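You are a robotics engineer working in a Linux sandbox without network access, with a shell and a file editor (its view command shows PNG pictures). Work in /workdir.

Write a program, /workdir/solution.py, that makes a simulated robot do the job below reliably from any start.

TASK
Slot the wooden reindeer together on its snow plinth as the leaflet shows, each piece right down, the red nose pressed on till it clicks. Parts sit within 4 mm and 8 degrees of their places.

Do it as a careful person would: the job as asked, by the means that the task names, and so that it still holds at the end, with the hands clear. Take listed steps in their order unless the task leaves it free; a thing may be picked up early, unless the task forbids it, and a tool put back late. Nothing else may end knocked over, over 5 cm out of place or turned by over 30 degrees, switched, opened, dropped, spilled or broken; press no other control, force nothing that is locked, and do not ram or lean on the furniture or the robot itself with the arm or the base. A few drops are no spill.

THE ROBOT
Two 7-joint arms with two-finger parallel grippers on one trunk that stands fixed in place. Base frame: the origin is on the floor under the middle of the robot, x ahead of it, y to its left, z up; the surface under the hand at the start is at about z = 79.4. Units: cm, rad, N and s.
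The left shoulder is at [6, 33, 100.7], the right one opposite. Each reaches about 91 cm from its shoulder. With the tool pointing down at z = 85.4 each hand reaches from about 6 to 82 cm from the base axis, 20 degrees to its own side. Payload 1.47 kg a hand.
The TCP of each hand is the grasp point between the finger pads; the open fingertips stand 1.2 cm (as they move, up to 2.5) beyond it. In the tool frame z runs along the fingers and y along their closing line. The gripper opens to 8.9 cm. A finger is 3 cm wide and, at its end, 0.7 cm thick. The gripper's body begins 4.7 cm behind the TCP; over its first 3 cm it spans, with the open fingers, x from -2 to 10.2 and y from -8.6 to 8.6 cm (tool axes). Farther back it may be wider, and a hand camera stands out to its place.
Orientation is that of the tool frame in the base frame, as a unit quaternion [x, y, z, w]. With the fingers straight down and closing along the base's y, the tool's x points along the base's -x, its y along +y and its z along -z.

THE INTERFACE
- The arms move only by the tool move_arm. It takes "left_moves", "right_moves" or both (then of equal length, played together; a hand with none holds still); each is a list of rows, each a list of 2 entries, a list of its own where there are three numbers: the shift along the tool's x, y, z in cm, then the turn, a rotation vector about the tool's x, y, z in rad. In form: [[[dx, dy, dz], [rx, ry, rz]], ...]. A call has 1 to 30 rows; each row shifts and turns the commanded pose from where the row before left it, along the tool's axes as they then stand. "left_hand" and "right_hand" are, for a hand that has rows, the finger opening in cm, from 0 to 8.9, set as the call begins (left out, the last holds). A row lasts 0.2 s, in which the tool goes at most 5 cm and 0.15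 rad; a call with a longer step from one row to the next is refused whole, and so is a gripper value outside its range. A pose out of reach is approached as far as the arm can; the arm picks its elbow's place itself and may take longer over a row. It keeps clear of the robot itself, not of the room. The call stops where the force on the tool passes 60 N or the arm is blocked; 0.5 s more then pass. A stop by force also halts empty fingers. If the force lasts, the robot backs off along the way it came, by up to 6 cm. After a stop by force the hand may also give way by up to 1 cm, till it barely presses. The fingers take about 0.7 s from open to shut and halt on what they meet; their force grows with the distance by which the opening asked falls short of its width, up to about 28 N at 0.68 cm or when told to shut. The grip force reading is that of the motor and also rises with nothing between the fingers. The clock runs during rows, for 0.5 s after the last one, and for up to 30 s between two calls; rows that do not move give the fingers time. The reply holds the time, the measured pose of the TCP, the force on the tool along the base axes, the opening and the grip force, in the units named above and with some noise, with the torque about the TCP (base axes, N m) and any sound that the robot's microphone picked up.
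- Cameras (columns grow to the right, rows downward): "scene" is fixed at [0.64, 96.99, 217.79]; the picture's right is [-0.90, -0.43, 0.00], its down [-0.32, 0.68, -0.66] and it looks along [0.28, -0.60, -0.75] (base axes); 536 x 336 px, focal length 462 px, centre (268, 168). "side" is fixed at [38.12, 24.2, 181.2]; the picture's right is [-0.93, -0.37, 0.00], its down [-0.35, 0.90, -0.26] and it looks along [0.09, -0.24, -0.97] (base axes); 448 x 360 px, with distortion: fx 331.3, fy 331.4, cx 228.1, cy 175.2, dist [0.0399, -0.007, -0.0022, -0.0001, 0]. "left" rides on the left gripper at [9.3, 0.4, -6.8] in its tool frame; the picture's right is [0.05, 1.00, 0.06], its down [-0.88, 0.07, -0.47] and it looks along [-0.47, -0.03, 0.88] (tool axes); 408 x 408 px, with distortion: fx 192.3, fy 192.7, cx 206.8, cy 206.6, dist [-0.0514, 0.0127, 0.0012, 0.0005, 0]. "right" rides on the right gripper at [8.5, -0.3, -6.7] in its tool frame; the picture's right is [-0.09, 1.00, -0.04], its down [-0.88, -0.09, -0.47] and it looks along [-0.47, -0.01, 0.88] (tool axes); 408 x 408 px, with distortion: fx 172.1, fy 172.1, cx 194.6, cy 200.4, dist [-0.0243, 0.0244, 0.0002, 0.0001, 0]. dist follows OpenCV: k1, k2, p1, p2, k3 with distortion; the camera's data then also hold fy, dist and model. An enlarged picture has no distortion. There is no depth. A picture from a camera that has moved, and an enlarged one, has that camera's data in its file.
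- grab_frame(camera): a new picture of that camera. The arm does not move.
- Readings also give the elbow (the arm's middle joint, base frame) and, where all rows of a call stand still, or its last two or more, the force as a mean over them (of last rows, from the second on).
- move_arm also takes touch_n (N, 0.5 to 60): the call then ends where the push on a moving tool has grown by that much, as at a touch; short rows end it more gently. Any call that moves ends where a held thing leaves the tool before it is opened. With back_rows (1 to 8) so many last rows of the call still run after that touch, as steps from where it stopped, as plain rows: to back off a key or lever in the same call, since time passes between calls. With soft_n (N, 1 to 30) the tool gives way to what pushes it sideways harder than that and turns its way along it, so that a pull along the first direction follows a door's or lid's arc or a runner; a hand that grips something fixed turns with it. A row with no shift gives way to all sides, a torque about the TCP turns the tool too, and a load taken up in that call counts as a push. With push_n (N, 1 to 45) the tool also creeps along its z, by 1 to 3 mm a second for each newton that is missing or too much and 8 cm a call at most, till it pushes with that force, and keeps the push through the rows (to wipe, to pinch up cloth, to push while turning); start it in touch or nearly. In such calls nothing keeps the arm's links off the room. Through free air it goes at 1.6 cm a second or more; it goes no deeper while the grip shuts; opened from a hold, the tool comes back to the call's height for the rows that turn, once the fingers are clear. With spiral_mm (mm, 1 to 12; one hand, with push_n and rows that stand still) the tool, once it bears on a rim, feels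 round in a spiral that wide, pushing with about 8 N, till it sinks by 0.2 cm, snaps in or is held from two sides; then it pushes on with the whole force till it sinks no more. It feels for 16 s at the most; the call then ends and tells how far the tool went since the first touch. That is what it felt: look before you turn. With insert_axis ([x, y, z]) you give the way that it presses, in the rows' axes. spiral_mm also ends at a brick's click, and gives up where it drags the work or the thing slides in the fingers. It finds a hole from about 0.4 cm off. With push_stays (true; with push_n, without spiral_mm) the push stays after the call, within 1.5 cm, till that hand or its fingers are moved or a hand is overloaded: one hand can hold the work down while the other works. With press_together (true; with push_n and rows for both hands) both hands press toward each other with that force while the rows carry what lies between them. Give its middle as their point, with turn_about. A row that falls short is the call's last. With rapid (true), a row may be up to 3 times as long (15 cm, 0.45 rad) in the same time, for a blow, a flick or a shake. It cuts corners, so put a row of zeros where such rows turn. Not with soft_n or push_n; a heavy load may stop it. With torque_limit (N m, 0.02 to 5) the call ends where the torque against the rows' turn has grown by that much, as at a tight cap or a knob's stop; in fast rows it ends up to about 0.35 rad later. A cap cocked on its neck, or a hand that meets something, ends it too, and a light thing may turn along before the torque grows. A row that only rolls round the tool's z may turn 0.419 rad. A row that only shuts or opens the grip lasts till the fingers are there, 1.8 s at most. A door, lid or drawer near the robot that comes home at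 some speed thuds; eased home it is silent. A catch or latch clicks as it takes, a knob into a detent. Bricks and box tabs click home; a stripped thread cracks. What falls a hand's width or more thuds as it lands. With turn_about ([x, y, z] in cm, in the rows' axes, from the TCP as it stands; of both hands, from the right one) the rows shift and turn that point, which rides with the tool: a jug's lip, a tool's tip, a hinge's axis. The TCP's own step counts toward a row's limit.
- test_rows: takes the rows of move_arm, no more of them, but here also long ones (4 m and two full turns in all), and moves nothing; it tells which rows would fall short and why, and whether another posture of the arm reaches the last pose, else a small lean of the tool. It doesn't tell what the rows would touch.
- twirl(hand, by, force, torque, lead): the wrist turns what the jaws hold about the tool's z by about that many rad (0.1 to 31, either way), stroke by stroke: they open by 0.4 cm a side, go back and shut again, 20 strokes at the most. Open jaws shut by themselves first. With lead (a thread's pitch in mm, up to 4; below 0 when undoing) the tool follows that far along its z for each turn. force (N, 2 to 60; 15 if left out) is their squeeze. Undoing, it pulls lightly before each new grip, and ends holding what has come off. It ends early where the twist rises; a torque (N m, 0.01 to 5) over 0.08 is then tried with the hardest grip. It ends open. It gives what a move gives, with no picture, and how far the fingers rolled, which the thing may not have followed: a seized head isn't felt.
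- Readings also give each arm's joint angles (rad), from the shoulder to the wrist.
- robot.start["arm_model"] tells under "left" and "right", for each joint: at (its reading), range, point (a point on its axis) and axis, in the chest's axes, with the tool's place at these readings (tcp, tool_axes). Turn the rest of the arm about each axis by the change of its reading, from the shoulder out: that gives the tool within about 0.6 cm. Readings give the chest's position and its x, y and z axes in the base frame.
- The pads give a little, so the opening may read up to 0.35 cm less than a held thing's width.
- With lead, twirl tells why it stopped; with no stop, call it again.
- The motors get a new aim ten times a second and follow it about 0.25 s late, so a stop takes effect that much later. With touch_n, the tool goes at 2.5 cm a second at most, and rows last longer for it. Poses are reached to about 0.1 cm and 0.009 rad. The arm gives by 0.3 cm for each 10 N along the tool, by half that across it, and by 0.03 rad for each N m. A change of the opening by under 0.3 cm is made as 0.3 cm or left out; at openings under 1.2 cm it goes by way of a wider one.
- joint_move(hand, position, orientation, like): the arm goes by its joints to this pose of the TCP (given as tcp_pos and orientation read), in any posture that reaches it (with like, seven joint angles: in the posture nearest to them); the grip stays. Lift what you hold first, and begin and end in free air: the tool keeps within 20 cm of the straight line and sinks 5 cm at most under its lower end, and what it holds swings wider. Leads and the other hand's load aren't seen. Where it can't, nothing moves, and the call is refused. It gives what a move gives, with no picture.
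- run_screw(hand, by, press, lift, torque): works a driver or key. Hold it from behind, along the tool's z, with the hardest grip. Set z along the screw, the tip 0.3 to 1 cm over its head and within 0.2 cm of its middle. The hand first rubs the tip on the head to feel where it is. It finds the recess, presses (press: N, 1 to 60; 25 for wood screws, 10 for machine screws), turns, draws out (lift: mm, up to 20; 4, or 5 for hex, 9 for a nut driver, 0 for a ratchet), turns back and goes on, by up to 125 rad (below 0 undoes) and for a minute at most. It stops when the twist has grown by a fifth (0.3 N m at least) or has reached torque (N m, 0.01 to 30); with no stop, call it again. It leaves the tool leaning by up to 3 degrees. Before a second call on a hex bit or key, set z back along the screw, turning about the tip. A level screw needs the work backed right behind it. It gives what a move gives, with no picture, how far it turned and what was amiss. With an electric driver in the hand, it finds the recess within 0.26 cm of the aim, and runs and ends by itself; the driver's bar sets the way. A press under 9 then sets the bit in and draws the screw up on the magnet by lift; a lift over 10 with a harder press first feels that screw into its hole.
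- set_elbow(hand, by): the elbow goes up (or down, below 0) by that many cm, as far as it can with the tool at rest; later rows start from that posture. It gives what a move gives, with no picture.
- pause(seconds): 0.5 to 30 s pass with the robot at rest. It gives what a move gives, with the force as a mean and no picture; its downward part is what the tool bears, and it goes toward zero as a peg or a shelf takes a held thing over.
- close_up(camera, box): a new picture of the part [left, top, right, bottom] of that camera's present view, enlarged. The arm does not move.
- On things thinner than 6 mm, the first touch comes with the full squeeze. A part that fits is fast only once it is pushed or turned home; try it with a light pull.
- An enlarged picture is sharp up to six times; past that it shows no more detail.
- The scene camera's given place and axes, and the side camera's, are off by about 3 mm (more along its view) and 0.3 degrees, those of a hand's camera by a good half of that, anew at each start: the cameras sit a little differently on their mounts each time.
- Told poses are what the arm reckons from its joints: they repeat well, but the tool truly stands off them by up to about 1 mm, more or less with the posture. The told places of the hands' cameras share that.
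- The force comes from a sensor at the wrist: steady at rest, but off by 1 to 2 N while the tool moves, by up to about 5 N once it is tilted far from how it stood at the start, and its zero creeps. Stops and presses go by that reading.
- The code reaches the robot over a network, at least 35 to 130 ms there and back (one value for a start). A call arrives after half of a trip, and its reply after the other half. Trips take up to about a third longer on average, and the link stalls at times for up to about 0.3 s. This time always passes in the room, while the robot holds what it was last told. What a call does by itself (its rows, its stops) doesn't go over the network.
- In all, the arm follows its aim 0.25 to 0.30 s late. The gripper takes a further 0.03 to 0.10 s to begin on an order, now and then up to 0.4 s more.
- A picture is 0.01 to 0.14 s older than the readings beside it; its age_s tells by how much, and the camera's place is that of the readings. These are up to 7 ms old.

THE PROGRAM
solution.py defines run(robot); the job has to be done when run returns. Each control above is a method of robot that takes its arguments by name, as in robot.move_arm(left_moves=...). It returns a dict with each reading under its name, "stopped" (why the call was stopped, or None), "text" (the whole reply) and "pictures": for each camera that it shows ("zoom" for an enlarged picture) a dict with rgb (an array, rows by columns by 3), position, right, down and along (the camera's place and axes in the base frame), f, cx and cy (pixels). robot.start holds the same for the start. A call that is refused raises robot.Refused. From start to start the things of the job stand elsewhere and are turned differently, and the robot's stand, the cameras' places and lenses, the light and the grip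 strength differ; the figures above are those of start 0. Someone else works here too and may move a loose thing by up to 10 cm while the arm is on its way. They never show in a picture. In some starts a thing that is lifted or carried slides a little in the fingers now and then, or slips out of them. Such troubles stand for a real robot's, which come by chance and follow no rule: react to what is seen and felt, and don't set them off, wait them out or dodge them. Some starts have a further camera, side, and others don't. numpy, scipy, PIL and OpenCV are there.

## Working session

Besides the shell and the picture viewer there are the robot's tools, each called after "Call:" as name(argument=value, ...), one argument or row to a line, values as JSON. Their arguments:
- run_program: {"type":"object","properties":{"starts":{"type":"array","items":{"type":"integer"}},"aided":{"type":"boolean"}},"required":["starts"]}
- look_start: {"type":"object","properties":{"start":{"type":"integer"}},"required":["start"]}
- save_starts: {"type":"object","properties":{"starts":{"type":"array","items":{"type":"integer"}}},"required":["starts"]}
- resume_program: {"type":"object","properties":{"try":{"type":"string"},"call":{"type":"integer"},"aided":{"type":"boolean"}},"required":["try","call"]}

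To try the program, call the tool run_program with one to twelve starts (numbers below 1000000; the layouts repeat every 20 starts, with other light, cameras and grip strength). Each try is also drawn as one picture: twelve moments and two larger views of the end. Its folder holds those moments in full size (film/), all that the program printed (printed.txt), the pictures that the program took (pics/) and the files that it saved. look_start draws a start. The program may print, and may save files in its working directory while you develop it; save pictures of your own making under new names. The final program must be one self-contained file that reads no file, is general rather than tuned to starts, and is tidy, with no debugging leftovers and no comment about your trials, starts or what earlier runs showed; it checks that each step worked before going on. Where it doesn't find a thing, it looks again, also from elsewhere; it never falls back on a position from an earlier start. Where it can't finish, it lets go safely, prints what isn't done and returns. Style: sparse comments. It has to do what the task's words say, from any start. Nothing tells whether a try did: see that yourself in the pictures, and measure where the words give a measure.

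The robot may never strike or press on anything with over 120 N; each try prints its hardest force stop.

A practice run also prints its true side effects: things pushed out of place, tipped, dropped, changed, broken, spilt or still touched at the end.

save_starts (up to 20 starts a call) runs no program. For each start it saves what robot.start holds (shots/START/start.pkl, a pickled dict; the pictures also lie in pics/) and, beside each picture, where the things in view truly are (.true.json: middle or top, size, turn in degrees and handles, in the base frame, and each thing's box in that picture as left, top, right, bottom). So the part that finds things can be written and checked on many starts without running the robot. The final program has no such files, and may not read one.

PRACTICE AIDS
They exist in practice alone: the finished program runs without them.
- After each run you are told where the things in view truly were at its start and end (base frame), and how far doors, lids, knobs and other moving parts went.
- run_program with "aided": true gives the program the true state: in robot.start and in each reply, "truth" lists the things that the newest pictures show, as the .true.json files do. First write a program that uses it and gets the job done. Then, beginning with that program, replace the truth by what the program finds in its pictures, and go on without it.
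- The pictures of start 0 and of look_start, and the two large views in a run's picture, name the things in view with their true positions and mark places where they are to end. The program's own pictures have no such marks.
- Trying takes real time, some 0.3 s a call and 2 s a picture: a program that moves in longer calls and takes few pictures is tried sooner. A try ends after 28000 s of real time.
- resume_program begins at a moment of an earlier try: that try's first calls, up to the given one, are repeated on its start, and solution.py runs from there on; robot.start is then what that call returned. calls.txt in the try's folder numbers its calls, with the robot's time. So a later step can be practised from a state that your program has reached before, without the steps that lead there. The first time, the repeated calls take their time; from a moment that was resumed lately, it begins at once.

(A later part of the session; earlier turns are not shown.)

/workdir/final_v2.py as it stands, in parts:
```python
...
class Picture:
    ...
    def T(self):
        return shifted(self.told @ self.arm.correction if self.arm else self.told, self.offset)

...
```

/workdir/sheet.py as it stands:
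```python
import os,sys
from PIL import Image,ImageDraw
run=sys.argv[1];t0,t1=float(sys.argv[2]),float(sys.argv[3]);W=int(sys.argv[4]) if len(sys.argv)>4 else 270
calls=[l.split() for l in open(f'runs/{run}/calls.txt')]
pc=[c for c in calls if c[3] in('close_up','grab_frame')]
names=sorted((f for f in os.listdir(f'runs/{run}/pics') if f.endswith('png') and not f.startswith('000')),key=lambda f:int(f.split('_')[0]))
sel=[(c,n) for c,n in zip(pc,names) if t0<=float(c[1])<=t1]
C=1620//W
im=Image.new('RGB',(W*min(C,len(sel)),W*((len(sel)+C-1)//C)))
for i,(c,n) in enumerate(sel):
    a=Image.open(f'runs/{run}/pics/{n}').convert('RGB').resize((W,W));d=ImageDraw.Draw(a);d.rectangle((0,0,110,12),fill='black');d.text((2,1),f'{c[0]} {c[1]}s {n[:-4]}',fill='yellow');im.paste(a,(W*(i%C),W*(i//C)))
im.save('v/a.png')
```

```bash
cd /workdir; cat src/o_hand.py
```

```text
# ---------------------------------------------------------------- choosing grasps

# goal: which way round the part is to sit, or None where it is only taken up.
Plan = namedtuple('Plan', 'arm grasp goal')


def cheapest(candidates):
    """Yields (cost, item) in rising order. Each item gives its cost term by term, so poor ones take little time."""
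    heap = [(0.0, i, item, terms) for i, (item, terms) in enumerate(candidates)]
    while heap:
        cost, i, item, terms = heapq.heappop(heap)
        term = next(terms, None)
        if term is None:
            yield cost, item
        elif term < np.inf:
            heapq.heappush(heap, (cost + term, i, item, terms))


def first(ranked):
    return next((item for _, item in ranked), None)


class Planner:
    """Rates the grasps of one part by room and reach, where it is and where it is to go."""

    def __init__(self, bench, part, seats):
        self.bench, self.part, self.seats = bench, part, seats
        self.others, self.own, self.known = bench.obstacles([part]), part.cloud(), {}
        self.grasps = grasps_of(part)

    def once(self, key, function, *arguments):
            self.known[key] = function(*arguments)

    def effort(self, arm, T, lift, grain):
        key = (arm, grain, *np.round(T[:3, 3] / grain), *np.round(T[:3, :3].ravel() * 12 / grain))
        return self.once(key, self.bench.effort, arm, T, lift)

    def pick_cost(self, T, grasp):
        if self.bench.above_floor(T, grasp.width) < -0.05 or hand_clearance(T, grasp.wide, self.own) < 0.12:
            return np.inf
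        free = room(T, grasp.wide, way_in(T), self.others)
        return 1.5 * max(0, 0.6 - free) if free > 0.15 else np.inf

    def put_cost(self, T, grasp):
        free = min(room(T, grasp.loose, way, self.others) for way in (UP, -T[:3, 2]))
        return 1.5 * max(0, 0.45 - free) if free > 0.12 and self.bench.above_floor(T, grasp.width) > 0.1 else np.inf

    def terms(self, arm, grasp, goal, picks):
        yield grasp.cost + arm.failures
        stations = []
        if picks:
            T = self.part.T @ grasp.hand
            stations.append((T, 2.5, self.pick_cost))
            yield 0.03 * max(0, 10 - arm.out * T[1, 3])
        if goal is not None:
            T = self.seats(grasp)[goal] @ grasp.hand
            stations.append((T, 8.0, self.put_cost))
            yield 0.5 * (1 + T[2, 2]) + 0.15 * apart(stations[0][0], T)[1] if T[2, 2] < 0.1 else np.inf
        rough = sum(self.effort(arm, T, lift, 4.0) for T, lift, _ in stations)
        yield rough
        for T, _, cost in stations:
            yield self.once(T.tobytes(), cost, T, grasp)
        yield sum(self.effort(arm, T, lift, 0.01) for T, lift, _ in stations) - rough

    def plans(self, grasps, arms, picks=True, puts=True):
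        goals = range(1 + (self.part.kind != 'body')) if puts else [None]
        return cheapest((Plan(*choice), self.terms(*choice, picks)) for choice in product(arms, grasps, goals))

    def direct(self):
        return first(self.plans([grasp for grasp in self.grasps if grasp.by != 'edges'], self.bench.arms))

    def meeting(self, giver, taker):
        """A pose of the part in which both hands hold it with ease, leaning toward each other."""
        bench, skyline = self.bench, self.once('skyline', self.bench.skyline)
        a, b = giver.grasp.hand, taker.grasp.hand
        wedge = pose((a[:3, 3] + b[:3, 3]) / 2, pointing(a[:3, 2] + b[:3, 2], a[:3, 2]))
        turns = sorted(product((0.0, 0.3, -0.3), (-0.3, 0.1, -0.7), (0.0, 0.5, -0.5)), key=np.linalg.norm)
        for turn in turns[:14]:
            R = rot(turn) @ pointing(-UP, heading(-giver.arm.out * np.pi / 2))
            T = pose(bench.board.at(CLEARING), R) @ inverse(wedge)
            hands = [(giver.arm, T @ a), (taker.arm, T @ b)]
            cloud = apply(T @ inverse(self.part.T), self.own)
            lift = max((skyline[bench.cells(cloud)] + 2 - cloud[:, 2]).max(),
                       *(bench.cruise(arm, H, H, skyline) - H[2, 3] for arm, H in hands))
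            hands.append((taker.arm, T @ b @ pose(-UP * STAND_OFF)))
            if all(bench.effort(arm, shifted(H, UP * lift), 3.0) < 0.7 for arm, H in hands):
                return shifted(T, UP * lift)
        return None

    def passing(self):
        """Plans for a hand that takes the part up and for the one that takes it over, and where the two meet."""
        best, tried = (np.inf, None), 0
        if not self.grasps:
            return None
        pads = np.array([apply(g.hand, [(x, y * g.loose, fingertip(g.width)) for x in (-PAD, 0, PAD)
                                        for y in (-0.5, 0.5)]) for g in self.grasps])
        aheads = np.array([g.hand[:3, 2] for g in self.grasps])
        for cost, taker in self.plans(face_grasps(self.part), self.bench.arms, picks=False):
            if cost + self.grasps[0].cost > best[0] - 0.6 or tried > 40:
                break
            T = taker.grasp.hand
            x, _, z = np.moveaxis(apply(inverse(T), pads), 2, 0)
            clear = ((np.abs(x) > PAD + 0.4) | (z > 2.9)).all(1) & (np.abs(aheads @ T[:3, 2] + 0.3) < 0.6)
            givers = self.plans(compress(self.grasps, clear), [taker.arm.other], puts=False)
            for more, giver in islice(givers, 30):
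                if cost + more > best[0] - 0.1:
                    break
                points = apply(giver.grasp.hand, hand_points(giver.grasp.loose, 5))
                if room(T, TAKE_OVER, -T[:3, 2], points) > 0.3:
                    meeting, tried = self.meeting(giver, taker), tried + 1
                    if meeting is not None:
                        best = (cost + more, (giver, taker, meeting))
                    break
        note('passing', best[0], tried)  #D
        return best[1]


# ---------------------------------------------------------------- handling parts

class Handler(Scout):
    def hold(self, arm, part, grasp):
        self.held[arm] = (part, grasp._replace(hand=inverse(part.T) @ arm.T))

    def close_on(self, arm, grasp, hand, way):
        """Grips, if the fingers got to where they were sent. On a miss they open and draw back."""
        if (arm.T[:3, 3] - hand[:3, 3]) @ way < 0.35:
            arm.grip(0.0)
        note('grip', arm.width, grasp.width, arm.force, arm.T[:3, 3] - hand[:3, 3])  #D
        if abs(arm.width - grasp.width) < (0.3 if grasp.by == 'faces' else 0.55):
            return True
        arm.grip(grasp.wide)
        arm.move(shifted(arm.T, way * 7), step=1.5)
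        return False

    def pick(self, part, plan):
        """Takes the part, if it is still where it was seen."""
        arm, grasp = plan.arm, plan.grasp
        hand = part.T @ grasp.hand
        way = way_in(hand)
        note('pick', part.kind, arm.side, grasp.by, grasp.cost, 'tip', apply(grasp.hand, [0, 0, 2.5]), grasp.hand[:3, 1], grasp.hand[:3, 2], 'z', hand[:3, 2])  #D
        over = np.clip(part.outline()[:, 2].max() - hand_lowest(hand, grasp.wide), 0, 5) + 2.5
        self.reach(arm, arm.chain.eased(shifted(hand, way * over), 0.15), grasp.wide)
        if not self.confirm(part, [arm.look(part.outline(), 1.0)]):
            raise self.lost(part, 'has been moved')
        self.settle(part)
        hand = arm.chain.eased(part.T @ grasp.hand, CANT)
        if grasp.by == 'edges':
            # feel for what the part lies on; the fingertips reach farther as they close
            sink = (fingertip(grasp.width) - fingertip(grasp.wide)) * -hand[2, 2]
            arm.move(shifted(hand, way * 1.2), step=1.0)
            arm.move(shifted(hand, -way * (sink + 0.45)), step=0.2, touch_n=3)
            arm.move(shifted(arm.T, way * (sink + 0.06)))
        else:
            arm.move(shifted(hand, way * (over - 1.5)), hand, step=0.5, touch_n=4)
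        if not self.close_on(arm, grasp, hand, way):
            arm.failures += 1
            raise self.lost(part, 'was missed by the fingers')
        if grasp.by != 'edges':
            part.T = arm.T @ inverse(grasp.hand)
        self.hold(arm, part, grasp)
        self.go(arm, shifted(arm.T, UP * 2.5), step=0.7)

    def release(self, arm, back=5.0):
        """Opens a little and draws the fingers back."""
        arm.grip(self.held.pop(arm)[1].loose)
        self.go(arm, shifted(arm.T, -back * arm.T[:3, 2]), step=1.2, rest=2)

    def fit_piece(self, part, pictures, frame, scope, knobs=()):
        """Fits a part, starting afresh within `scope` of its pose while the pictures disagree. True if they agree."""
        before, best, spread = part.T, (0.0, part.T), np.minimum(scope, 1.6) / 4
        for count, moved in enumerate(frame @ nudges(150, scope)):
            part.T = moved @ inverse(frame) @ before
            traces = fit(pictures, [part], self.things(), [pose_knob([part], spread, moved), *knobs],
                         (0.6, 0.4, 0.25, 0.12, 0.07))
            merit = agreement(traces, least=35)
            if merit > best[0] + 0.06:
                best = (merit, part.T)
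                info = (count, [(t.count, round(float(agreement([t])), 2)) for t in traces])  #D
            if best[0] > 0.8 - 0.0005 * count:
                break
        part.T = best[1] if best[0] > 0.55 else before
        note('  piece', part.kind, shot('piece', pictures, [part]), best[0], six(before, part.T), *(info if best[0] else ()), off(part))  #D
        return best[0] > 0.55

    def fit_load(self, arm, pictures, knobs=()):
        """Measures how a part sits in the fingers, in which it may have slid or swung."""
        self.follow()
        part, grasp = self.held[arm]
        scope = {'ball': [1.2, 0.8, 1.2, 0, 0, 0], 'faces': [2.6, 0.24, 2.6, 0, 0.7, 0],
                 'edges': [1.2, 0.5, 1.2, 0.3, 0.6, 0.3]}[grasp.by]
        seen = self.fit_piece(part, pictures, arm.T @ pose(UP * 1.8), scope, knobs)
        self.hold(arm, part, grasp)
        return seen

    def pass_over(self, part, giver, taker, meeting):
        """One hand takes the part up as it lies, and the other takes it from that hand by its faces."""
        self.pick(part, giver)
        self.reach(giver.arm, meeting @ self.held[giver.arm][1].hand)
        giver.arm.busy = True
        arm, grasp = taker.arm, taker.grasp
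        note('take', arm.side, 'tip', apply(grasp.hand, [0, 0, 2.5]), grasp.hand[:3, 2], apply(inverse(self.board.T), part.middle), giver.arm.T[:3, 2])  #D
        ahead = apply(inverse(part.T @ grasp.hand), part.outline())
        over = fingertip(0) + 2.0 - ahead[np.abs(ahead[:, 0]) < 4, 2].min()
        self.reach(arm, part.T @ grasp.hand @ pose(-UP * STAND_OFF), TAKE_OVER)
        for back in (over + 3, over):
            self.go(arm, part.T @ grasp.hand @ pose(-UP * back), step=2.0, rest=2)
            pictures = [hand.look(part.outline(), 1.0) for hand in (arm, giver.arm)]
            if not self.fit_load(giver.arm, pictures, [place_knob(pictures[1], 0.15)]):
                raise Trouble('the %s was not seen in the fingers' % part.kind)
        hand = part.T @ grasp.hand
        self.go(arm, hand @ pose(-UP * (over - 1)), hand, step=0.5, touch_n=4)
        if not self.close_on(arm, grasp._replace(wide=TAKE_OVER), hand, -hand[:3, 2]):
            raise Trouble('the %s could not be taken over' % part.kind)
        self.held[arm] = (part, grasp)
        giver.arm.busy, arm.busy = False, True
        self.release(giver.arm, 10.0)

    def resting_place(self, arm):
        """A pose of the hand that rests its load on a free spot, as nearly upright (or flat) as the hand allows."""
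        part, grasp = self.held[arm]
        up = -grasp.hand[1, :3] * np.sign(grasp.hand[1, 2]) if grasp.by == 'edges' else grasp.hand[2, :3]
        own, others = apply(inverse(arm.T), part.cloud()), self.obstacles([part])
        standing = others[others[:, 2] > self.level + 0.1][::2]

        def terms(T, cost):
            yield cost
            cloud = apply(T, own)
            free = np.ptp(self.floor(cloud)) == 0 and cdist(cloud[::4], standing).min() > 1.5
            yield 0.0 if free and self.above_floor(T, grasp.width) > -0.05 else np.inf
            yield 0.0 if room(T, grasp.loose, UP, standing) > 0.5 else np.inf
            yield self.effort(arm, T, 4.0)

        candidates, tilt = [], np.arccos(np.clip(-up[2], -1, 1))
        for lean in np.r_[tilt, np.arange(0, tilt, 0.15)]:
            axis = rot(lean * unit(np.cross(-UP, up))) @ -UP
            for yaw, aside in product(np.arange(12) * np.pi / 6, (0, -6, 6, 12)):
                R = rot(UP * yaw) @ pointing(axis, np.cross(axis, [0.1, 1, 0.1])).T
                cloud = own @ R.T
                T = pose(self.board.at(CLEARING + [aside, 0, 0]) - [*cloud[:, :2].mean(0), cloud[:, 2].min()], R)
                candidates.append((T, terms(T, 2 * (tilt - lean) + 0.02 * abs(aside) + 0.1 * apart(arm.T, T)[1])))
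        return first(cheapest(candidates))

    def put_down(self, arm):
        part, low = self.held[arm][0], apply(arm.T, self.bulk(arm))[:, 2].min()
        places = [self.resting_place(arm), shifted(arm.T, self.board.at(CLEARING) - [*part.middle[:2], low])]
        note('put down', part.kind, None if places[0] is None else ((places[0] @ inverse(self.held[arm][1].hand))[:3, 2], places[0][:3, 2]))  #D
        T = next((T for T in places if T is not None and self.travel(arm, shifted(T, 2 * UP))), None)
        if T is None:
            T = shifted(arm.T, UP * (self.level - part.outline()[:, 2].min()))
        self.go(arm, shifted(T, -UP), step=0.2, touch_n=2.5)
        self.release(arm)
        self.lose(part)

    def inspect_nose(self, nose, place):
        """Finds the nose near a place. Returns the way that its hole opens, or None where that is out of sight."""
        around = place + 2.5 * spiral(12)
        u, v, high = apply(inverse(self.board.T), place) / self.board.scale
        pictures = [self.look_from(self.nearer(place), around, [u + aside, v - back, high + more])
                    for aside, back, more in ((0, -2, 26), (11, 10, 21), (-11, 10, 21))]
        self.last_seen['nose'] = Thing('nose', nose.plate, self.stretch, pose(place - UP * NOSE_FLAT))
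        if not self.locate(nose, [Evidence(picture, self.board) for picture in pictures], None, LYING):
            raise Lost('the nose is not where it was')
        return spot_hole(nose, pictures)

    def roll(self, nose, hole):
        """Rolls the nose onto its hole under shut fingertips. Returns where to, or None for want of room."""
        radius, others = NOSE_RADIUS * self.stretch.mean(), self.obstacles([nose])
        others = others[others[:, 2] > self.level + 0.1]

        def stroke(way, angle, facing):
            # the hand rocks through what the fingertips are too narrow to roll
            rock = max(0.0, angle - 1.8)
            for share in np.linspace(0, 1, 5):
                R = rot(np.cross(UP, way) * rock * (share - 0.5)) @ pointing(-UP, way)
                contact = [radius * (angle - rock) * (0.5 - share), 0, fingertip(0) + radius]
                yield pose(nose.middle + way * radius * angle * share - R @ contact, R @ rot(UP * facing))

        def terms(arm, poses, end, cost):
            yield cost + 0.1 * apart(arm.T, poses[0])[1] + 0.3 * (arm is not self.nearer(end))
            track = np.linspace(nose.middle, end, 6)
            level = (self.floor(np.vstack([p + 2.5 * spiral(20) for p in track])) == self.level).all()
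            yield 0.0 if level and cdist(track, others).min() > 1.8 else np.inf
            yield 0.0 if min(room(T, 0.0, UP, others) for T in poses) > 0.4 else np.inf
            yield sum(self.effort(arm, T, 4.0, 0.0) for T in poses[::4])

        candidates = []
        for way in (heading(np.arctan2(hole[1], hole[0]) + turn) for turn in np.arange(12) * np.pi / 6):
            angle, miss = np.arctan2(hole @ way, -hole[2]) % (2 * np.pi) - 0.2, abs(hole @ np.cross(UP, way))
            for arm, facing in product(self.arms, (0.0, np.pi)) if miss < 0.15 and angle < 3.1 else ():
                option = (arm, list(stroke(way, angle, facing)), nose.middle + way * radius * angle)
                candidates.append((option, terms(*option, 3 * miss)))
        arm, poses, end = first(cheapest(candidates)) or (None,) * 3
        note('roll', arm and arm.side, end)  #D
        if arm:
            self.reach(arm, shifted(poses[0], 1.5 * UP), 0.0)
            arm.move(shifted(poses[0], -0.4 * UP), step=0.15, touch_n=2.5)
            sunk = arm.T[:3, 3] - poses[0][:3, 3]
            arm.move(*(shifted(T, sunk) for T in poses), step=0.3, turn=0.05, push_n=5)
            note('rolled', sunk, arm.T[:3, 3] - poses[-1][:3, 3], arm.force, off(nose))  #D
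            arm.move(shifted(arm.T, 0.5 * UP), shifted(arm.T, 2 * UP), step=0.3)
        return end

    def stand_nose(self, nose, in_doubt):
        """Gets the nose to stand on its hole. If in doubt, it is first rolled about to make the hole show."""
        place, (u, v, _) = nose.middle, self.board.T[:3, :3].T
        guesses = [0.8 * way + 0.6 * UP for way in (-u, -u, v) if in_doubt]
        for _ in range(10):
            hole = self.inspect_nose(nose, place)
            if hole is None and not guesses:
                return
            place = self.roll(nose, guesses[0] if hole is None else hole)
            if place is None:
                self.clear(nose)
                place = self.last_seen['nose'].middle
            else:
                guesses = guesses[1:] if hole is None else []
        raise Trouble('the nose would not stand on its hole')

    def clear(self, part):
        """Moves a part, as it lies, to a free spot."""
        planner = Planner(self, part, None)
        plan = first(planner.plans(planner.grasps, self.arms, puts=False))
        if plan is None:
            raise self.lost(part, 'could not be grasped')
        self.pick(part, plan)
        self.put_down(plan.arm)
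```

```bash
cd /workdir; python3 sheet.py 050_start306 205 560 200; cat src/m_bench.py src/b_arm.py
```

```text
# ---------------------------------------------------------------- getting about

class Bench:
    """What is known of the workplace, and how the hands get about in it."""

    def __init__(self, robot):
        NOW['b'] = self  #D
        self.robot = robot
        self.left, self.right = self.arms = Arm(robot, 'left'), Arm(robot, 'right')
        self.left.other, self.right.other = self.right, self.left
        self.stretch = np.ones(2)
        plates = make_plates()
        self.board = Thing('board', plates['board'], self.stretch)
        self.plinth = Thing('plinth', plates['plinth'], self.stretch)
        self.parts = [Thing(kind, plates[kind], self.stretch) for kind in SEARCH_ORDER]
        self.holders, self.last_seen, self.tried, self.disturbed = [], {}, set(), False
        self.built = {}  # part: its pose on the plinth, in the order of the steps
        self.held = {}  # arm: part and grasp
        self.caught = {}  # the same for a nose that has slipped, and may ride behind the pads until they open

    @property
    def level(self):
        return self.board.T[2, 3]

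    @property
    def carried(self):
        return [part for part, _ in self.held.values()]

    @property
    def loose(self):
        return [part for part in self.parts if part not in [*self.built, *self.carried]]

    def things(self, but=()):
        return [t for t in [self.plinth] + self.holders + self.parts if t.T is not None and t not in but]

    def leaflet(self):
        u, high = (v.ravel() for v in np.meshgrid(np.arange(-38, 39, 1.5), np.arange(0, 30, 1.5)))
        return self.board.at(np.c_[u, 12.5 + 0.5 * high, high])

    def floor(self, points):
        """The height of the table, the board or the plinth under the points."""
        u, v, _ = (apply(inverse(self.board.T), points) / self.stretch[0]).T
        off_board = (u < BOARD[0]) | (u > BOARD[1]) | (v < BOARD[2]) | (v > BOARD[3])
        u, v, _ = (apply(inverse(self.plinth.T), points) / self.stretch[0] / self.plinth.plate.high).T
        return self.level + self.stretch[1] * (PLINTH_HIGH * (np.hypot(u, v) < 1) - BOARD_THICK * off_board)

    def obstacles(self, but=()):
        """Points on all that a hand could meet. What a part may lie on is given a little low, to be come near."""
        low = np.vstack([self.board.cloud(), self.plinth.cloud()] + [thing.cloud() for thing in self.holders])
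        parts = [part.cloud() for part in self.parts if part.T is not None and part not in but]
        peg = self.board.at(PEG + np.array(list(product((-0.25, 0.25), (-0.25, 0.25), (0, -0.5)))))
        return np.vstack([self.leaflet(), low - 0.17 * UP, peg] + parts)

    def above_floor(self, T, opening):
        points = apply(T, hand_points(opening))
        return (points[:, 2] - self.floor(points)).min()

    def cells(self, points):
        return tuple(np.clip(np.round(apply(inverse(self.board.T), points)[:, :2]).astype(int) + 80, 0, 159).T)

    def skyline(self):
        """Heights to stay above, cm by cm. Loose parts get a wide berth, since someone may move them."""
        total = np.full((160, 160), self.level + 12 * any(part.T is None for part in self.parts), np.float32)
        for things, berth in (([], 1), (self.things(self.carried), 3), (self.things([*self.carried, *self.built]), 9)):
            points = np.vstack([thing.cloud() for thing in things]) if things else self.leaflet()
            heights = np.zeros_like(total)
            np.maximum.at(heights, self.cells(points), points[:, 2])
            disc = cv2.getStructuringElement(cv2.MORPH_ELLIPSE, (2 * berth + 1,) * 2)
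            total = np.maximum(total, cv2.dilate(heights, disc))
        return total

    def bulk(self, arm):
        """Points on the hand and its load, in the tool's axes."""
        if arm in self.held:
            return np.vstack([hand_points(arm.width), apply(inverse(arm.T), self.held[arm][0].outline())])
        return np.vstack([hand_points(0.0), hand_points(OPEN)])

    def cruise(self, arm, start, goal, skyline):
        """The height of the TCP at which the hand and its load clear everything between two poses."""
        distance, angle = apart(start, goal)
        points, height = self.bulk(arm), 0.0
        for share in np.linspace(0, 1, 1 + int(np.ceil(distance / 2 + angle / 0.15))):
            T = between(start, goal, share)
            places = apply(T, points)
            height = max(height, (skyline[self.cells(places)] - places[:, 2]).max() + T[2, 3])
        return height + (4.0 if arm in self.held else 2.0)  # a load may come to hang lower

    def go(self, arm, *goals, step=4.0, **options):
        """A straight move that keeps track of the load, and is gentler with one."""
        reply = arm.move(*goals, step=min(step, 2.5) if arm in self.held else step, **options)
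        self.follow()
        return reply

    def follow(self):
        for arm, (part, grasp) in list(self.held.items()):
            part.T = arm.T @ inverse(grasp.hand)
            if 0.3 < arm.width < grasp.width - 0.6:
                arm.grip(0.0)
            if arm.width <= 0.3 < grasp.width:
                del self.held[arm]
                if part.kind == 'nose':
                    self.caught[arm] = (copy(part), grasp._replace(width=0.0))
                raise self.lost(part, 'slipped out of the fingers')

    def lose(self, part):
        if part.T is not None:
            self.last_seen[part.kind], part.T, self.disturbed = copy(part), None, True

    def lost(self, part, why):
        note('LOST', part.kind, why, apply(inverse(self.board.T), part.middle))  #D
        self.lose(part)
        return Lost('the %s %s' % (part.kind, why))

    def gap(self, arm, q, others):
        """The least distance between this arm and the other one in any of its given postures."""
        if q is None:
            return -np.inf
        a, radii = arm.chain.spheres(q)
        return min(((cdist(a, b) - radii[:, None] - radii).min() for b, _ in map(arm.other.chain.spheres, others)),
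                   default=np.inf)

    def effort(self, arm, T, lift, cant=CANT):
        """How awkward a pose and the lift from it are; infinite where the forearm would not keep off things."""
        q, cost = arm.chain.posture(arm.chain.eased(T, cant))
        if q is None:
            return np.inf
        middles = arm.chain.spheres(q)[0][:8]
        if middles[:, 2].min() < self.level + 9 or cdist(middles, self.obstacles(self.carried)[::5]).min() < 7.5:
            return np.inf
        return (cost + arm.chain.posture(arm.chain.eased(shifted(T, UP * lift), cant))[1]) / 2

    def park(self, arm, route=(), berth=3.0):
        """Takes a hand aside, as far as is needed to give the other arm's route this berth."""
        spots = [pose([x, y * arm.out, self.level + 27], pointing(-UP, heading(np.pi + turn * arm.out)))
                 for x, y, turn in ((36, 36, 0.7), (34, 54, 0.9), (22, 68, 1.3))]
        gaps = [min(berth, self.gap(arm, arm.chain.posture(T)[0], route)) for T in spots]
        return self.travel(arm, spots[np.argmax(gaps)])

    def drawn_in(self, arm, T):
        """T, or the nearest pose that is in reach."""
        inward = unit((arm.chain.shoulder - T[:3, 3]) * [1, 1, 0])
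        poses = [arm.chain.eased(shifted(T, inward * back), 0.25, 68.5) for back in range(0, 20, 3)]
        return next((T for T in poses if arm.chain.posture(T)[0] is not None), T)

    def glide(self, arm, goal, **options):
        goals = [arm.halfway(arm.T, goal), goal]
        if arm.reaches(*goals):
            self.go(arm, *goals, **options)
        return arm.is_at(goal)

    def jump(self, arm, goal, skyline):
        """Goes by the joints, unless the hand would sweep through something on that way."""
        q = arm.chain.posture(goal)[0]
        if q is None:
            return False
        lowest = min(arm.T[2, 3], goal[2, 3]) - SAG
        sweep = [raised(arm.chain.forward(angles)[0], lowest) for angles in np.linspace(arm.q, q, 16)]
        if any(T[2, 3] < self.cruise(arm, T, T, skyline) - 1.5 for T in sweep):
            note('sweep', arm.side, min(T[2, 3] - self.cruise(arm, T, T, skyline) for T in sweep), arm.q, q)  #D
            return False
        there = arm.jump(goal, q)
        self.follow()
        return there

    def swing(self, arm, goal, skyline, **options):
        """Crosses by the joints, above all that stands on the board, since the hand strays and sags on the way."""
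        top = max(self.level + 12, *(thing.outline()[:, 2].max() for thing in self.things(self.carried)))
        hang = max(-(self.bulk(arm) @ T[2, :3]).min() for T in (arm.T, goal))
        for height in top + hang + SAG + np.array([1.5, 7.0]):
            up, down = ([self.drawn_in(arm, raised(T, z)) for z in np.linspace(T[2, 3], height, 3)[1:]]
                        for T in (arm.T, goal))
            if apart(arm.T, up[1])[0] > 0.3:
                self.go(arm, *up)
            if self.jump(arm, down[1], skyline):
                self.go(arm, down[0], goal, **options)
                break
        return arm.is_at(goal)

    def make_way(self, arm, route, berth):
        """Sends the other hand aside, unless it is at work."""
        if not arm.other.busy:
            was_busy, arm.busy = arm.busy, True
            self.park(arm.other, route, berth)
            arm.busy = was_busy

    def travel(self, arm, goal, opening=None, rest=0):
        """Up, across and down to goal. Tells whether the hand got there."""
        skyline, middle = self.skyline(), arm.halfway(arm.T, goal)
        height = max(self.cruise(arm, arm.T, middle, skyline), self.cruise(arm, middle, goal, skyline))
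        start, end = (self.drawn_in(arm, raised(T, height)) if T[2, 3] < height else T for T in (arm.T, goal))
        q, final = (arm.chain.posture(T)[0] for T in (end, goal))
        if q is None or final is None:
            note('travel: no posture', arm.side, goal[:3, 3], goal[:3, 2], height)  #D
            return False
        route = [arm.q, *arm.chain.postures(start, end, 4), final]
        gaps = [self.gap(arm, angles, [arm.other.q]) for angles in route]
        if min(gaps) < min(1.0, gaps[0] - 1) or gaps[-1] < 0:
            note('crowded', arm.side)  #D
            self.make_way(arm, route, 3.0)
        arm.watching = False
        if apart(start, arm.T)[0] > 0.3:
            self.go(arm, self.over(arm, arm.T, height), start)
        options = dict(opening=opening, rest=rest if end is goal else 0)
        bent_back = arm.q[5] < -0.3 and q[5] > 0.3
        straight = arm in self.held or np.abs(q - arm.q).max() < 2.2 and not bent_back
        if not (straight and self.glide(arm, end, **options) or self.swing(arm, end, skyline, **options)):
            self.make_way(arm, route, 10.0)
            if not (self.glide(arm, end, **options) or self.swing(arm, end, skyline, **options)):
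                note('travel failed', arm.side, arm.q, q)  #D
                return False
        for _ in range(2):
            # near full stretch the elbow has to be just right
            if final[3] < 1.1 and np.abs(q - arm.q).max() > 0.25:
                note('elbow', arm.side, arm.q, q)  #D
                if not arm.is_at(end):
                    self.go(arm, self.over(arm, arm.T, height), end)
                if not self.jump(arm, end, skyline):
                    self.swing(arm, end, skyline)
            if apart(arm.T, goal)[0] > 0.3:
                if self.go(arm, self.over(arm, goal, height), goal, step=3.0, rest=rest)['stopped']:
                    break
            if apart(arm.T, goal)[0] > 0.4: note('travel short', arm.side, *apart(arm.T, goal), arm.q, final)  #D
            if arm.is_at(goal):
                return True
        return False

    @staticmethod
    def over(arm, T, height):
        """The pose through which a hand leaves or comes to T on its way at this height."""
        rise = np.clip(height - T[2, 3], 0, 7)
        return arm.chain.eased(shifted(T, UP * rise), 0.017 * rise, 69.5)

    def reach(self, arm, goal, opening=None):
        if not self.travel(arm, goal, opening, rest=2):
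            arm.failures += 1
            raise Trouble('the %s hand did not get to where it was needed' % arm.side)

    def vantage(self, arm, points, eye, skyline, others=()):
        """A tool pose that has the camera at eye and the points in view, or None."""
        sight, best = unit(points.mean(0) - eye), (np.inf, None)
        limit = 0.94 * min(arm.lens['rgb'].shape[:2]) / 2 / arm.lens['f']
        for turn in (0.0, 0.5, -0.4, 1.0, -0.8, 1.5):
            upright = pointing(-UP, heading(np.pi + arm.out * turn))
            axis = upright @ unit([-0.35, 0, 1])
            swing = unit(np.cross(axis, sight)) * np.arccos(np.clip(axis @ sight, -1, 1))
            for share in (0.0, 0.35, 0.7, 1.0):
                R = rot(swing * share) @ upright
                T = pose(eye - R @ arm.mount[:3, 3], R)
                seen = apply(inverse(T @ arm.mount), points)
                lost = (np.abs(seen[:, :2]).max(1) > limit * seen[:, 2]) | hand_hides(T, OPEN, eye, points)
                cost = 6 * lost.mean() + 0.15 * abs(turn) + 0.1 * share
                if lost.mean() > 0.25 or cost + 0.1 > best[0] or T[2, 3] < self.cruise(arm, T, T, skyline):
                    continue
                q, effort = arm.chain.posture(T)
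                if cost + effort < best[0] and self.gap(arm, q, others) > 3:
                    best = (cost + effort, T)
        return best[1]

    def view_from(self, arm, points, eyes, others=()):
        """Brings the camera to the first of the eyes that it can take."""
        skyline = self.skyline()
        for eye in eyes:
            T = self.vantage(arm, points, eye, skyline, others)
            if T is not None and self.travel(arm, T, OPEN, rest=2):
                note('view', arm.side, [e is eye for e in eyes].index(True), apply(inverse(self.board.T), eye), T[:3, 2], arm.q)  #D
                return True
        note('NO VIEW', arm.side)  #D
        return False

    def look_from(self, arm, points, eye):
        """A picture from a place in the board's axes, or from as near to it as is comfortable."""
        eye, easy = self.board.at(eye), arm.chain.shoulder * [0, 0.6, 0] + [34, 0, self.level + 36]
        self.view_from(arm, points, [eye + share * (easy - eye) for share in (0.0, 0.2, 0.45, 0.7, 1.0)])
        return arm.look(points, 0.8)

    def watch(self, arm, points, others=(), sides=(0.8, 1.0, 0.6, 0.35)):
        """Sets this hand's camera low and aslant to the reindeer, to see the points."""
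        ways = [far * np.array([-arm.out * np.sin(side) * np.cos(high), -np.cos(side) * np.cos(high), np.sin(high)])
                for high in (0.35, 0.5, 0.65, 0.8) for side in sides for far in (27, 32)]
        eyes = [points.mean(0) + self.board.T[:3, :3] @ way for way in ways]
        arm.watching = self.view_from(arm, points, eyes, others)


# ---------------------------------------------------------------- arms

class Chain:
    """Kinematics of one arm, used to choose postures."""

    def __init__(self, start, side):
        model = start['arm_model'][side]
        self.chest = pose(start['chest position'], np.array(start['chest axes']).T)
        self.at, self.range = np.array(model['at']), np.array(model['range'])
        self.points, self.axes = np.array(model['point']), unit(model['axis'])
        axes = np.array(model['tool_axes'])
        self.tool = pose(model['tcp'], pointing(axes[2], axes[0]))
        self.out = 1 if side == 'left' else -1
        self.shoulder = apply(self.chest, self.points[0])

    def forward(self, q):
        T, points, axes = self.chest, [], []
        for point, axis, angle in zip(self.points, self.axes, q - self.at):
            points.append(apply(T, point))
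            axes.append(T[:3, :3] @ axis)
            R = rot(axis * angle)
            T = T @ pose(point - R @ point, R)
        return T @ self.tool, np.array(points), np.array(axes)

    def solve(self, goal, q, swing):
        """Joint angles near q that reach goal with the elbow swung outward by about `swing`."""
        for _ in range(40):
            T, points, axes = self.forward(q)
            error = np.r_[(goal[:3, 3] - T[:3, 3]) / 30, rotvec(goal @ inverse(T)),
                          0.3 * (-self.out * np.sin(swing) - axes[3, 2])]
            if np.abs(error).max() < 5e-4:
                return q
            J = np.zeros((7, 7))
            J[:3], J[3:6] = np.cross(axes, T[:3, 3] - points).T / 30, axes.T
            J[6, :3] = 0.3 * np.cross(axes[:3], axes[3])[:, 2]
            step = J.T @ np.linalg.solve(J @ J.T + 2e-4 * np.eye(7), error)
            q = q + step * min(1.0, 0.4 / np.abs(step).max())
        return None

    def posture(self, goal):
        """The most comfortable posture for goal and its cost, or (None, inf)."""
        wrist = goal[:3, 3] - 25 * goal[:3, 2] - self.shoulder
        inward = -self.out * np.arctan2(wrist[1], wrist[0])
        best = (None, np.inf)
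        if np.linalg.norm(wrist) > 72.5:
            return best
        for bend in ((-0.5, 1.4), (-1.9, 1.0), (1.2, 1.0))[:1 if goal[2, 2] < -0.85 else 3]:
            seed = np.array([inward - 0.9, 0.6, 1.0, 1.8, *bend, 0.0])
            seed[6] = -self.out * rotvec(inverse(self.forward(seed)[0]) @ goal)[2]
            for swing in (0.45, 0.8, 0.1):
                q = self.solve(goal, seed, swing)
                if q is None:
                    continue
                q[::2] = (q[::2] + np.pi) % (2 * np.pi) - np.pi
                margin = np.minimum(q - self.range[:, 0], self.range[:, 1] - q)
                margin[3] = min(2.9 - q[3], q[3] - 0.55)
                cost = 0.3 * abs(swing - 0.45) + 3 * (np.clip(0.5 - margin, 0, None) ** 2).sum() \
                    + max(0.0, 0.5 - abs(q[5]))
                if margin.min() > 0.1 and cost < best[1]:
                    best = (q, cost)
                if best[1] < 0.2:
                    return best
        return best

    def eased(self, T, most, reach=71.0):
        """T, with the fingers leaning outward by up to `most` where the arm would be at full stretch."""
        wrist = T[:3, 3] - 25 * T[:3, 2] - self.shoulder
        lean = np.clip((np.linalg.norm(wrist) - reach) / 25, 0, most)
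        return pose(T[:3, 3], rot(lean * unit(np.cross(T[:3, 2], wrist))) @ T[:3, :3])

    def postures(self, start, goal, count):
        found = (self.posture(between(start, goal, share))[0] for share in np.linspace(0, 1, count + 1)[1:])
        return [q for q in found if q is not None]

    def spheres(self, q):
        """The forearm and the hand as spheres: middles and radii."""
        T, points, _ = self.forward(q)
        wrist = T[:3, 3] - 23 * T[:3, 2]
        middles = np.vstack([np.linspace(points[3], points[4], 7), wrist,
                             apply(T, [[0, 0, -14], [0, 0, -6], [9.5, 0, -8], [0, 0, 0]])])
        return middles, np.r_[np.full(9, 5.5), 7.0, 3.5, 3.5]


class Arm:
    def __init__(self, robot, side):
        self.robot, self.side = robot, side
        self.chain = Chain(robot.start, side)
        self.out = self.chain.out
        self.other, self.busy, self.watching = None, False, False
        self.clicks = self.failures = 0
        self.read(robot.start)
        self.lens = robot.start['pictures'][side]
        self.mount = inverse(self.T) @ camera_pose(self.lens)
        self.correction = np.eye(4)

    def read(self, reply):
        key = self.side + '_'
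        self.T = pose(reply[key + 'tcp_pos'], Rotation.from_quat(reply[key + 'orientation']).as_matrix())
        self.force = np.array(reply[key + 'force'], float)
        self.width = reply[key + 'gripper_width']
        self.q = np.array(reply[key + 'joint angles'], float)

    def call(self, control, **arguments):
        try:
            reply = getattr(self.robot, control)(**arguments)
        except self.robot.Refused as refusal:
            note('refused', refusal)  #D
            raise Trouble('the %s arm refused a move' % self.side) from refusal
        self.read(reply)
        self.other.read(reply)
        self.clicks += bool(re.search('heard:.*(snap|click)', reply['text']))
        heard(self, control, arguments, reply)  #D
        return reply

    def rows_to(self, goals, step, turn):
        rows, T = [], self.T
        for goal in goals:
            way, twist = goal[:3, 3] - T[:3, 3], rotvec(inverse(T) @ goal)
            n = max(1, int(np.ceil(max(np.linalg.norm(way) / step, np.linalg.norm(twist) / turn))))
            for i in range(n):
                R = T[:3, :3] @ rot(twist * i / n)
                rows.append([(R.T @ way / n).tolist(), (twist / n).tolist()])
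            T = goal
        return rows

    def play(self, rows, opening=None, **options):
        if opening is not None:
            options[self.side + '_hand'] = float(opening)
        for i in range(0, len(rows), 30):
            reply = self.call('move_arm', **{self.side + '_moves': rows[i:i + 30]}, **options)
            if reply['stopped']:
                break
        return reply

    def move(self, *goals, step=4.0, turn=0.13, rest=0, **options):
        return self.play(self.rows_to(goals, step, turn) + [STILL] * rest, **options)

    def grip(self, opening):
        return self.play([STILL] * 2, opening)

    def push(self, home, force, **options):
        """Presses on with this force and stays over `home`, from which the load bends the arm away."""
        back = (0.8 * (home[:3, 3] - self.T[:3, 3]) + 0.01 * self.force) * [1, 1, 0]
        self.play([[(back @ self.T[:3, :3]).tolist(), STILL[1]]] + [STILL] * 3, push_n=force, **options)

    def halfway(self, start, goal):
        """The pose between two, turned the way round that the wrist can go."""
        middle, q = between(start, goal, 0.5), self.chain.posture(goal)[0]
        if q is not None and abs(q[6] - self.q[6]) > 1.5:
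            facing = self.chain.forward((q + self.q) / 2)[0][:3, 0]
            middle[:3, :3] = pointing(start[:3, 2] + goal[:3, 2], facing)
        return middle

    def reaches(self, *goals):
        reply = self.robot.test_rows(**{self.side + '_moves': self.rows_to(goals, 100, 3.2)})
        if 'short' in reply['text']: note('test', self.side, reply['text'][:330])  #D
        return 'short' not in reply['text']

    def jump(self, goal, q):
        """Goes to goal by the joints, in a posture like q. Tells whether it got there."""
        with suppress(Trouble):
            self.call('joint_move', hand=self.side, position=goal[:3, 3].tolist(), like=q.tolist(),
                      orientation=Rotation.from_matrix(goal[:3, :3]).as_quat().tolist())
        return self.is_at(goal)

    def is_at(self, goal):
        distance, angle = apart(self.T, goal)
        return distance < 0.9 and angle < 0.15

    @property
    def eye(self):
        return self.T @ self.mount @ self.correction

    def look(self, points=None, margin=0.0):
        """A picture from this hand's camera, enlarged to the given points."""
        if points is None:
            data = self.robot.grab_frame(camera=self.side)['pictures'][self.side]
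        else:
            seen = apply(inverse(self.eye), points)
            depth = np.maximum(seen[:, 2:], 1.0)
            pixels = seen[:, :2] / depth * self.lens['f'] + [self.lens['cx'], self.lens['cy']]
            size = np.array(self.lens['rgb'].shape[1::-1])
            low, high = np.clip(pixels.min(0), 0, size), np.clip(pixels.max(0), 0, size)
            half = (high - low).max() / 2 + margin * self.lens['f'] / depth.mean()
            half = np.clip(half, size.min() / 12, size.min() / 2 - 2)
            middle = np.clip((low + high) / 2, half, size - half)
            box = [int(round(v)) for v in (*(middle - half), *(middle + half))]
            data = self.robot.close_up(camera=self.side, box=box)['pictures']['zoom']
        return keep(Picture(data, self))  #D
        return Picture(data, self)
```

View /workdir/v/a.png

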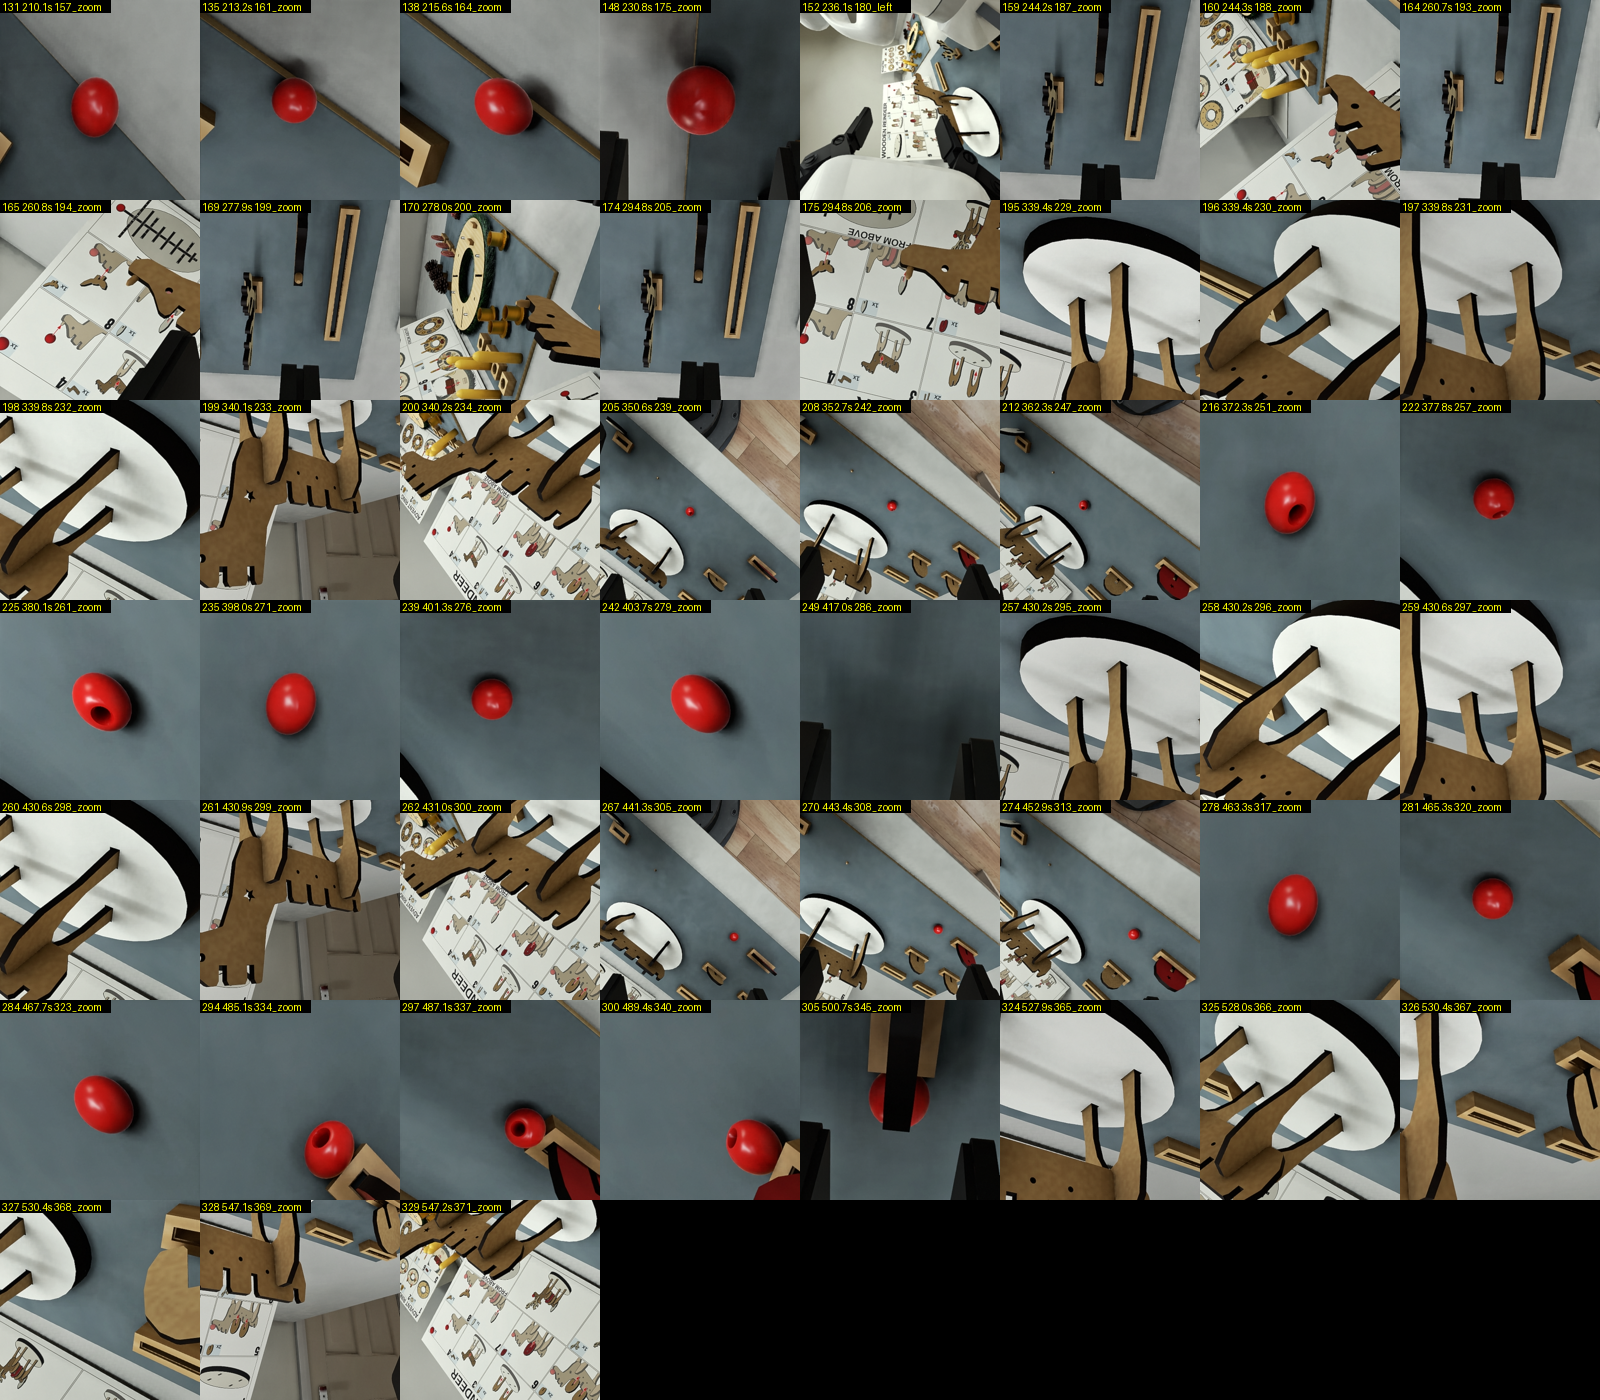

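```bash
cd /workdir; cp solution.py final_v2.py; cat > solution.py <<'EOF'
import numpy as np
from PIL import Image
from scipy.spatial.transform import Rotation
def run(robot):
    r=robot.start
    side='left' if r['left_tcp_pos'][2]<r['right_tcp_pos'][2] else 'right'
    def show(tag,r):
        print(tag,side,r[side+'_tcp_pos'],r[side+'_force'],r[side+'_gripper_width'],r['stopped'],[l for l in r['text'].split('\n') if 'heard' in l])
        p=robot.grab_frame(camera='scene')
        for t in p.get('truth',[]):
            if any(k in t['name'] for k in('nose','saddle','plinth','tail')): print('    ',t['name'],{k:v for k,v in t.items() if k in('middle','top','position','turn')})
        robot.grab_frame(camera=side)
    show('start',r)
    S=[[0,0,0],[0,0,0]]
    r=robot.move_arm(**{side+'_moves':[S,S],side+'_hand':0.0});show('grip',r)
    R=Rotation.from_quat(r[side+'_orientation']).as_matrix()
    up=(R.T@[0,0,0.625]).tolist()
    r=robot.move_arm(**{side+'_moves':[[up,[0,0,0]]]*4});show('lift',r)
    up=(R.T@[0,0,2.3]).tolist()
    r=robot.move_arm(**{side+'_moves':[[up,[0,0,0]]]*4});show('lift',r)
EOF
cat mk.sh; sed -n 1,60p src/dev.py 2>/dev/null || sed -n 1,60p dev.py
```

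```text
#!/bin/bash
# ./mk.sh final -> tidy file; ./mk.sh [extra files] -> with debug lines
cd /workdir
if [ "$1" = final ]; then cat src/a_head.py src/c_pic.py src/b_arm.py $(ls src/[d-z]_*.py) | grep -v '#D$' | python3 -c "import sys;print(sys.stdin.read().rstrip())" > solution.py
else cat src/a_head.py src/c_pic.py src/b_arm.py $(ls src/[d-z]_*.py) dev.py "$@" > solution.py; fi
python3 -m py_compile solution.py


import pickle, time, sys, traceback, faulthandler
faulthandler.enable(open("fault.txt", "w"))
np.set_printoptions(precision=2, suppress=True, linewidth=250)
LOG, FITS, CALLS, NOW = [], [], [], dict(t=0, truth=None, b=None)
def note(*a):
    a = [round(float(x), 2) if isinstance(x, (float, np.floating)) else x for x in a]
    with open('notes.txt', 'a') as f: print('%6.1f' % NOW['t'], *a, file=f)
def heard(arm, control, arguments, reply):
    NOW['t'] = reply['time']; NOW['truth'] = reply.get('truth')
    pl = [np.array(t['centre']) for t in NOW['truth'] or [] if t['name'] == 'snow plinth']
    CALLS.append(dict(t=reply['time'], control=control, side=arm.side, q=arm.q, T=arm.T, oq=arm.other.q, force=arm.force, arguments=arguments, plinth=pl and pl[0], width=arm.width))
    if pl:
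        if NOW.get('pl') is not None and np.linalg.norm(pl[0] - NOW['pl']) > 0.4: note('   PLINTH MOVED', len(CALLS) - 1, arm.side, control, pl[0] - NOW['pl'])
        NOW['pl'] = pl[0]
    extra = [l for l in reply['text'].split('\n') if not l.startswith(('time', 'left_', 'right_', 'chest', 'left joints', 'right joints'))]
    if reply['stopped'] or any(w in reply['text'].lower() for w in ('click', 'thud', 'sound', 'heard')):
        note('   !', arm.side, control, arm.force, ' | '.join(extra).replace('the force on the tool changed by as much as was asked', 'touch').replace("; the commanded pose now lies on the row's line, as far along as the tool got", '')[:300])
def usage():
    import resource
    return 'cpu %d s, %d MB' % (time.process_time(), resource.getrusage(resource.RUSAGE_SELF).ru_maxrss // 1024)
def keep(p):
    p.n = len(LOG); LOG.append(dict(jpg=cv2.imencode('.png', p.rgb)[1], f=p.f, centre=p.centre, told=p.told, side=p.arm.side, hands=p.hands, tag=NOW['t'])); return p
def shot(tag, pictures, targets):
    b = NOW['b']; things = b.things()
    FITS.append(dict(tag=tag, t=NOW['t'], pics=[(p.n, p.T) for p in pictures], things=[(t.kind, t.T.copy(), t in targets) for t in things], stretch=b.stretch.copy(), truth=NOW['truth']))
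    return '#%d' % (len(FITS) - 1)
def dump():
    pickle.dump(dict(fits=FITS, calls=CALLS, log=LOG), open('log.pkl', 'wb'))
def six(A, B):
    D = inverse(A) @ B
    return np.r_[D[:3, 3], np.degrees(rotvec(D))]
NAMES={'legs':'pair of legs','rib':'reindeer rib','saddle':'red saddle','tail':'white tail','ears':'pair of ears','antlers':'pair of antlers','body':'reindeer body','nose':'red nose','plinth':'snow plinth'}
def off(part):
    c = [t for t in NOW['truth'] or [] if t['name'] == NAMES[part.kind]]
    if not c: return ''
    c = min(c, key=lambda t: np.linalg.norm(part.middle - t['centre']))
    return ('true', part.middle - c['centre'], c['tilt'])
def down(yaw, lean=0.0): return pointing(-UP, heading(yaw)) @ rot([0, -lean, 0])
_run = run
def run(robot):
    try: _run(robot)
    except Exception: note(traceback.format_exc()); print(traceback.format_exc().strip().split('\n')[-1][:100])
    finally: note('END', usage()); dump()
```

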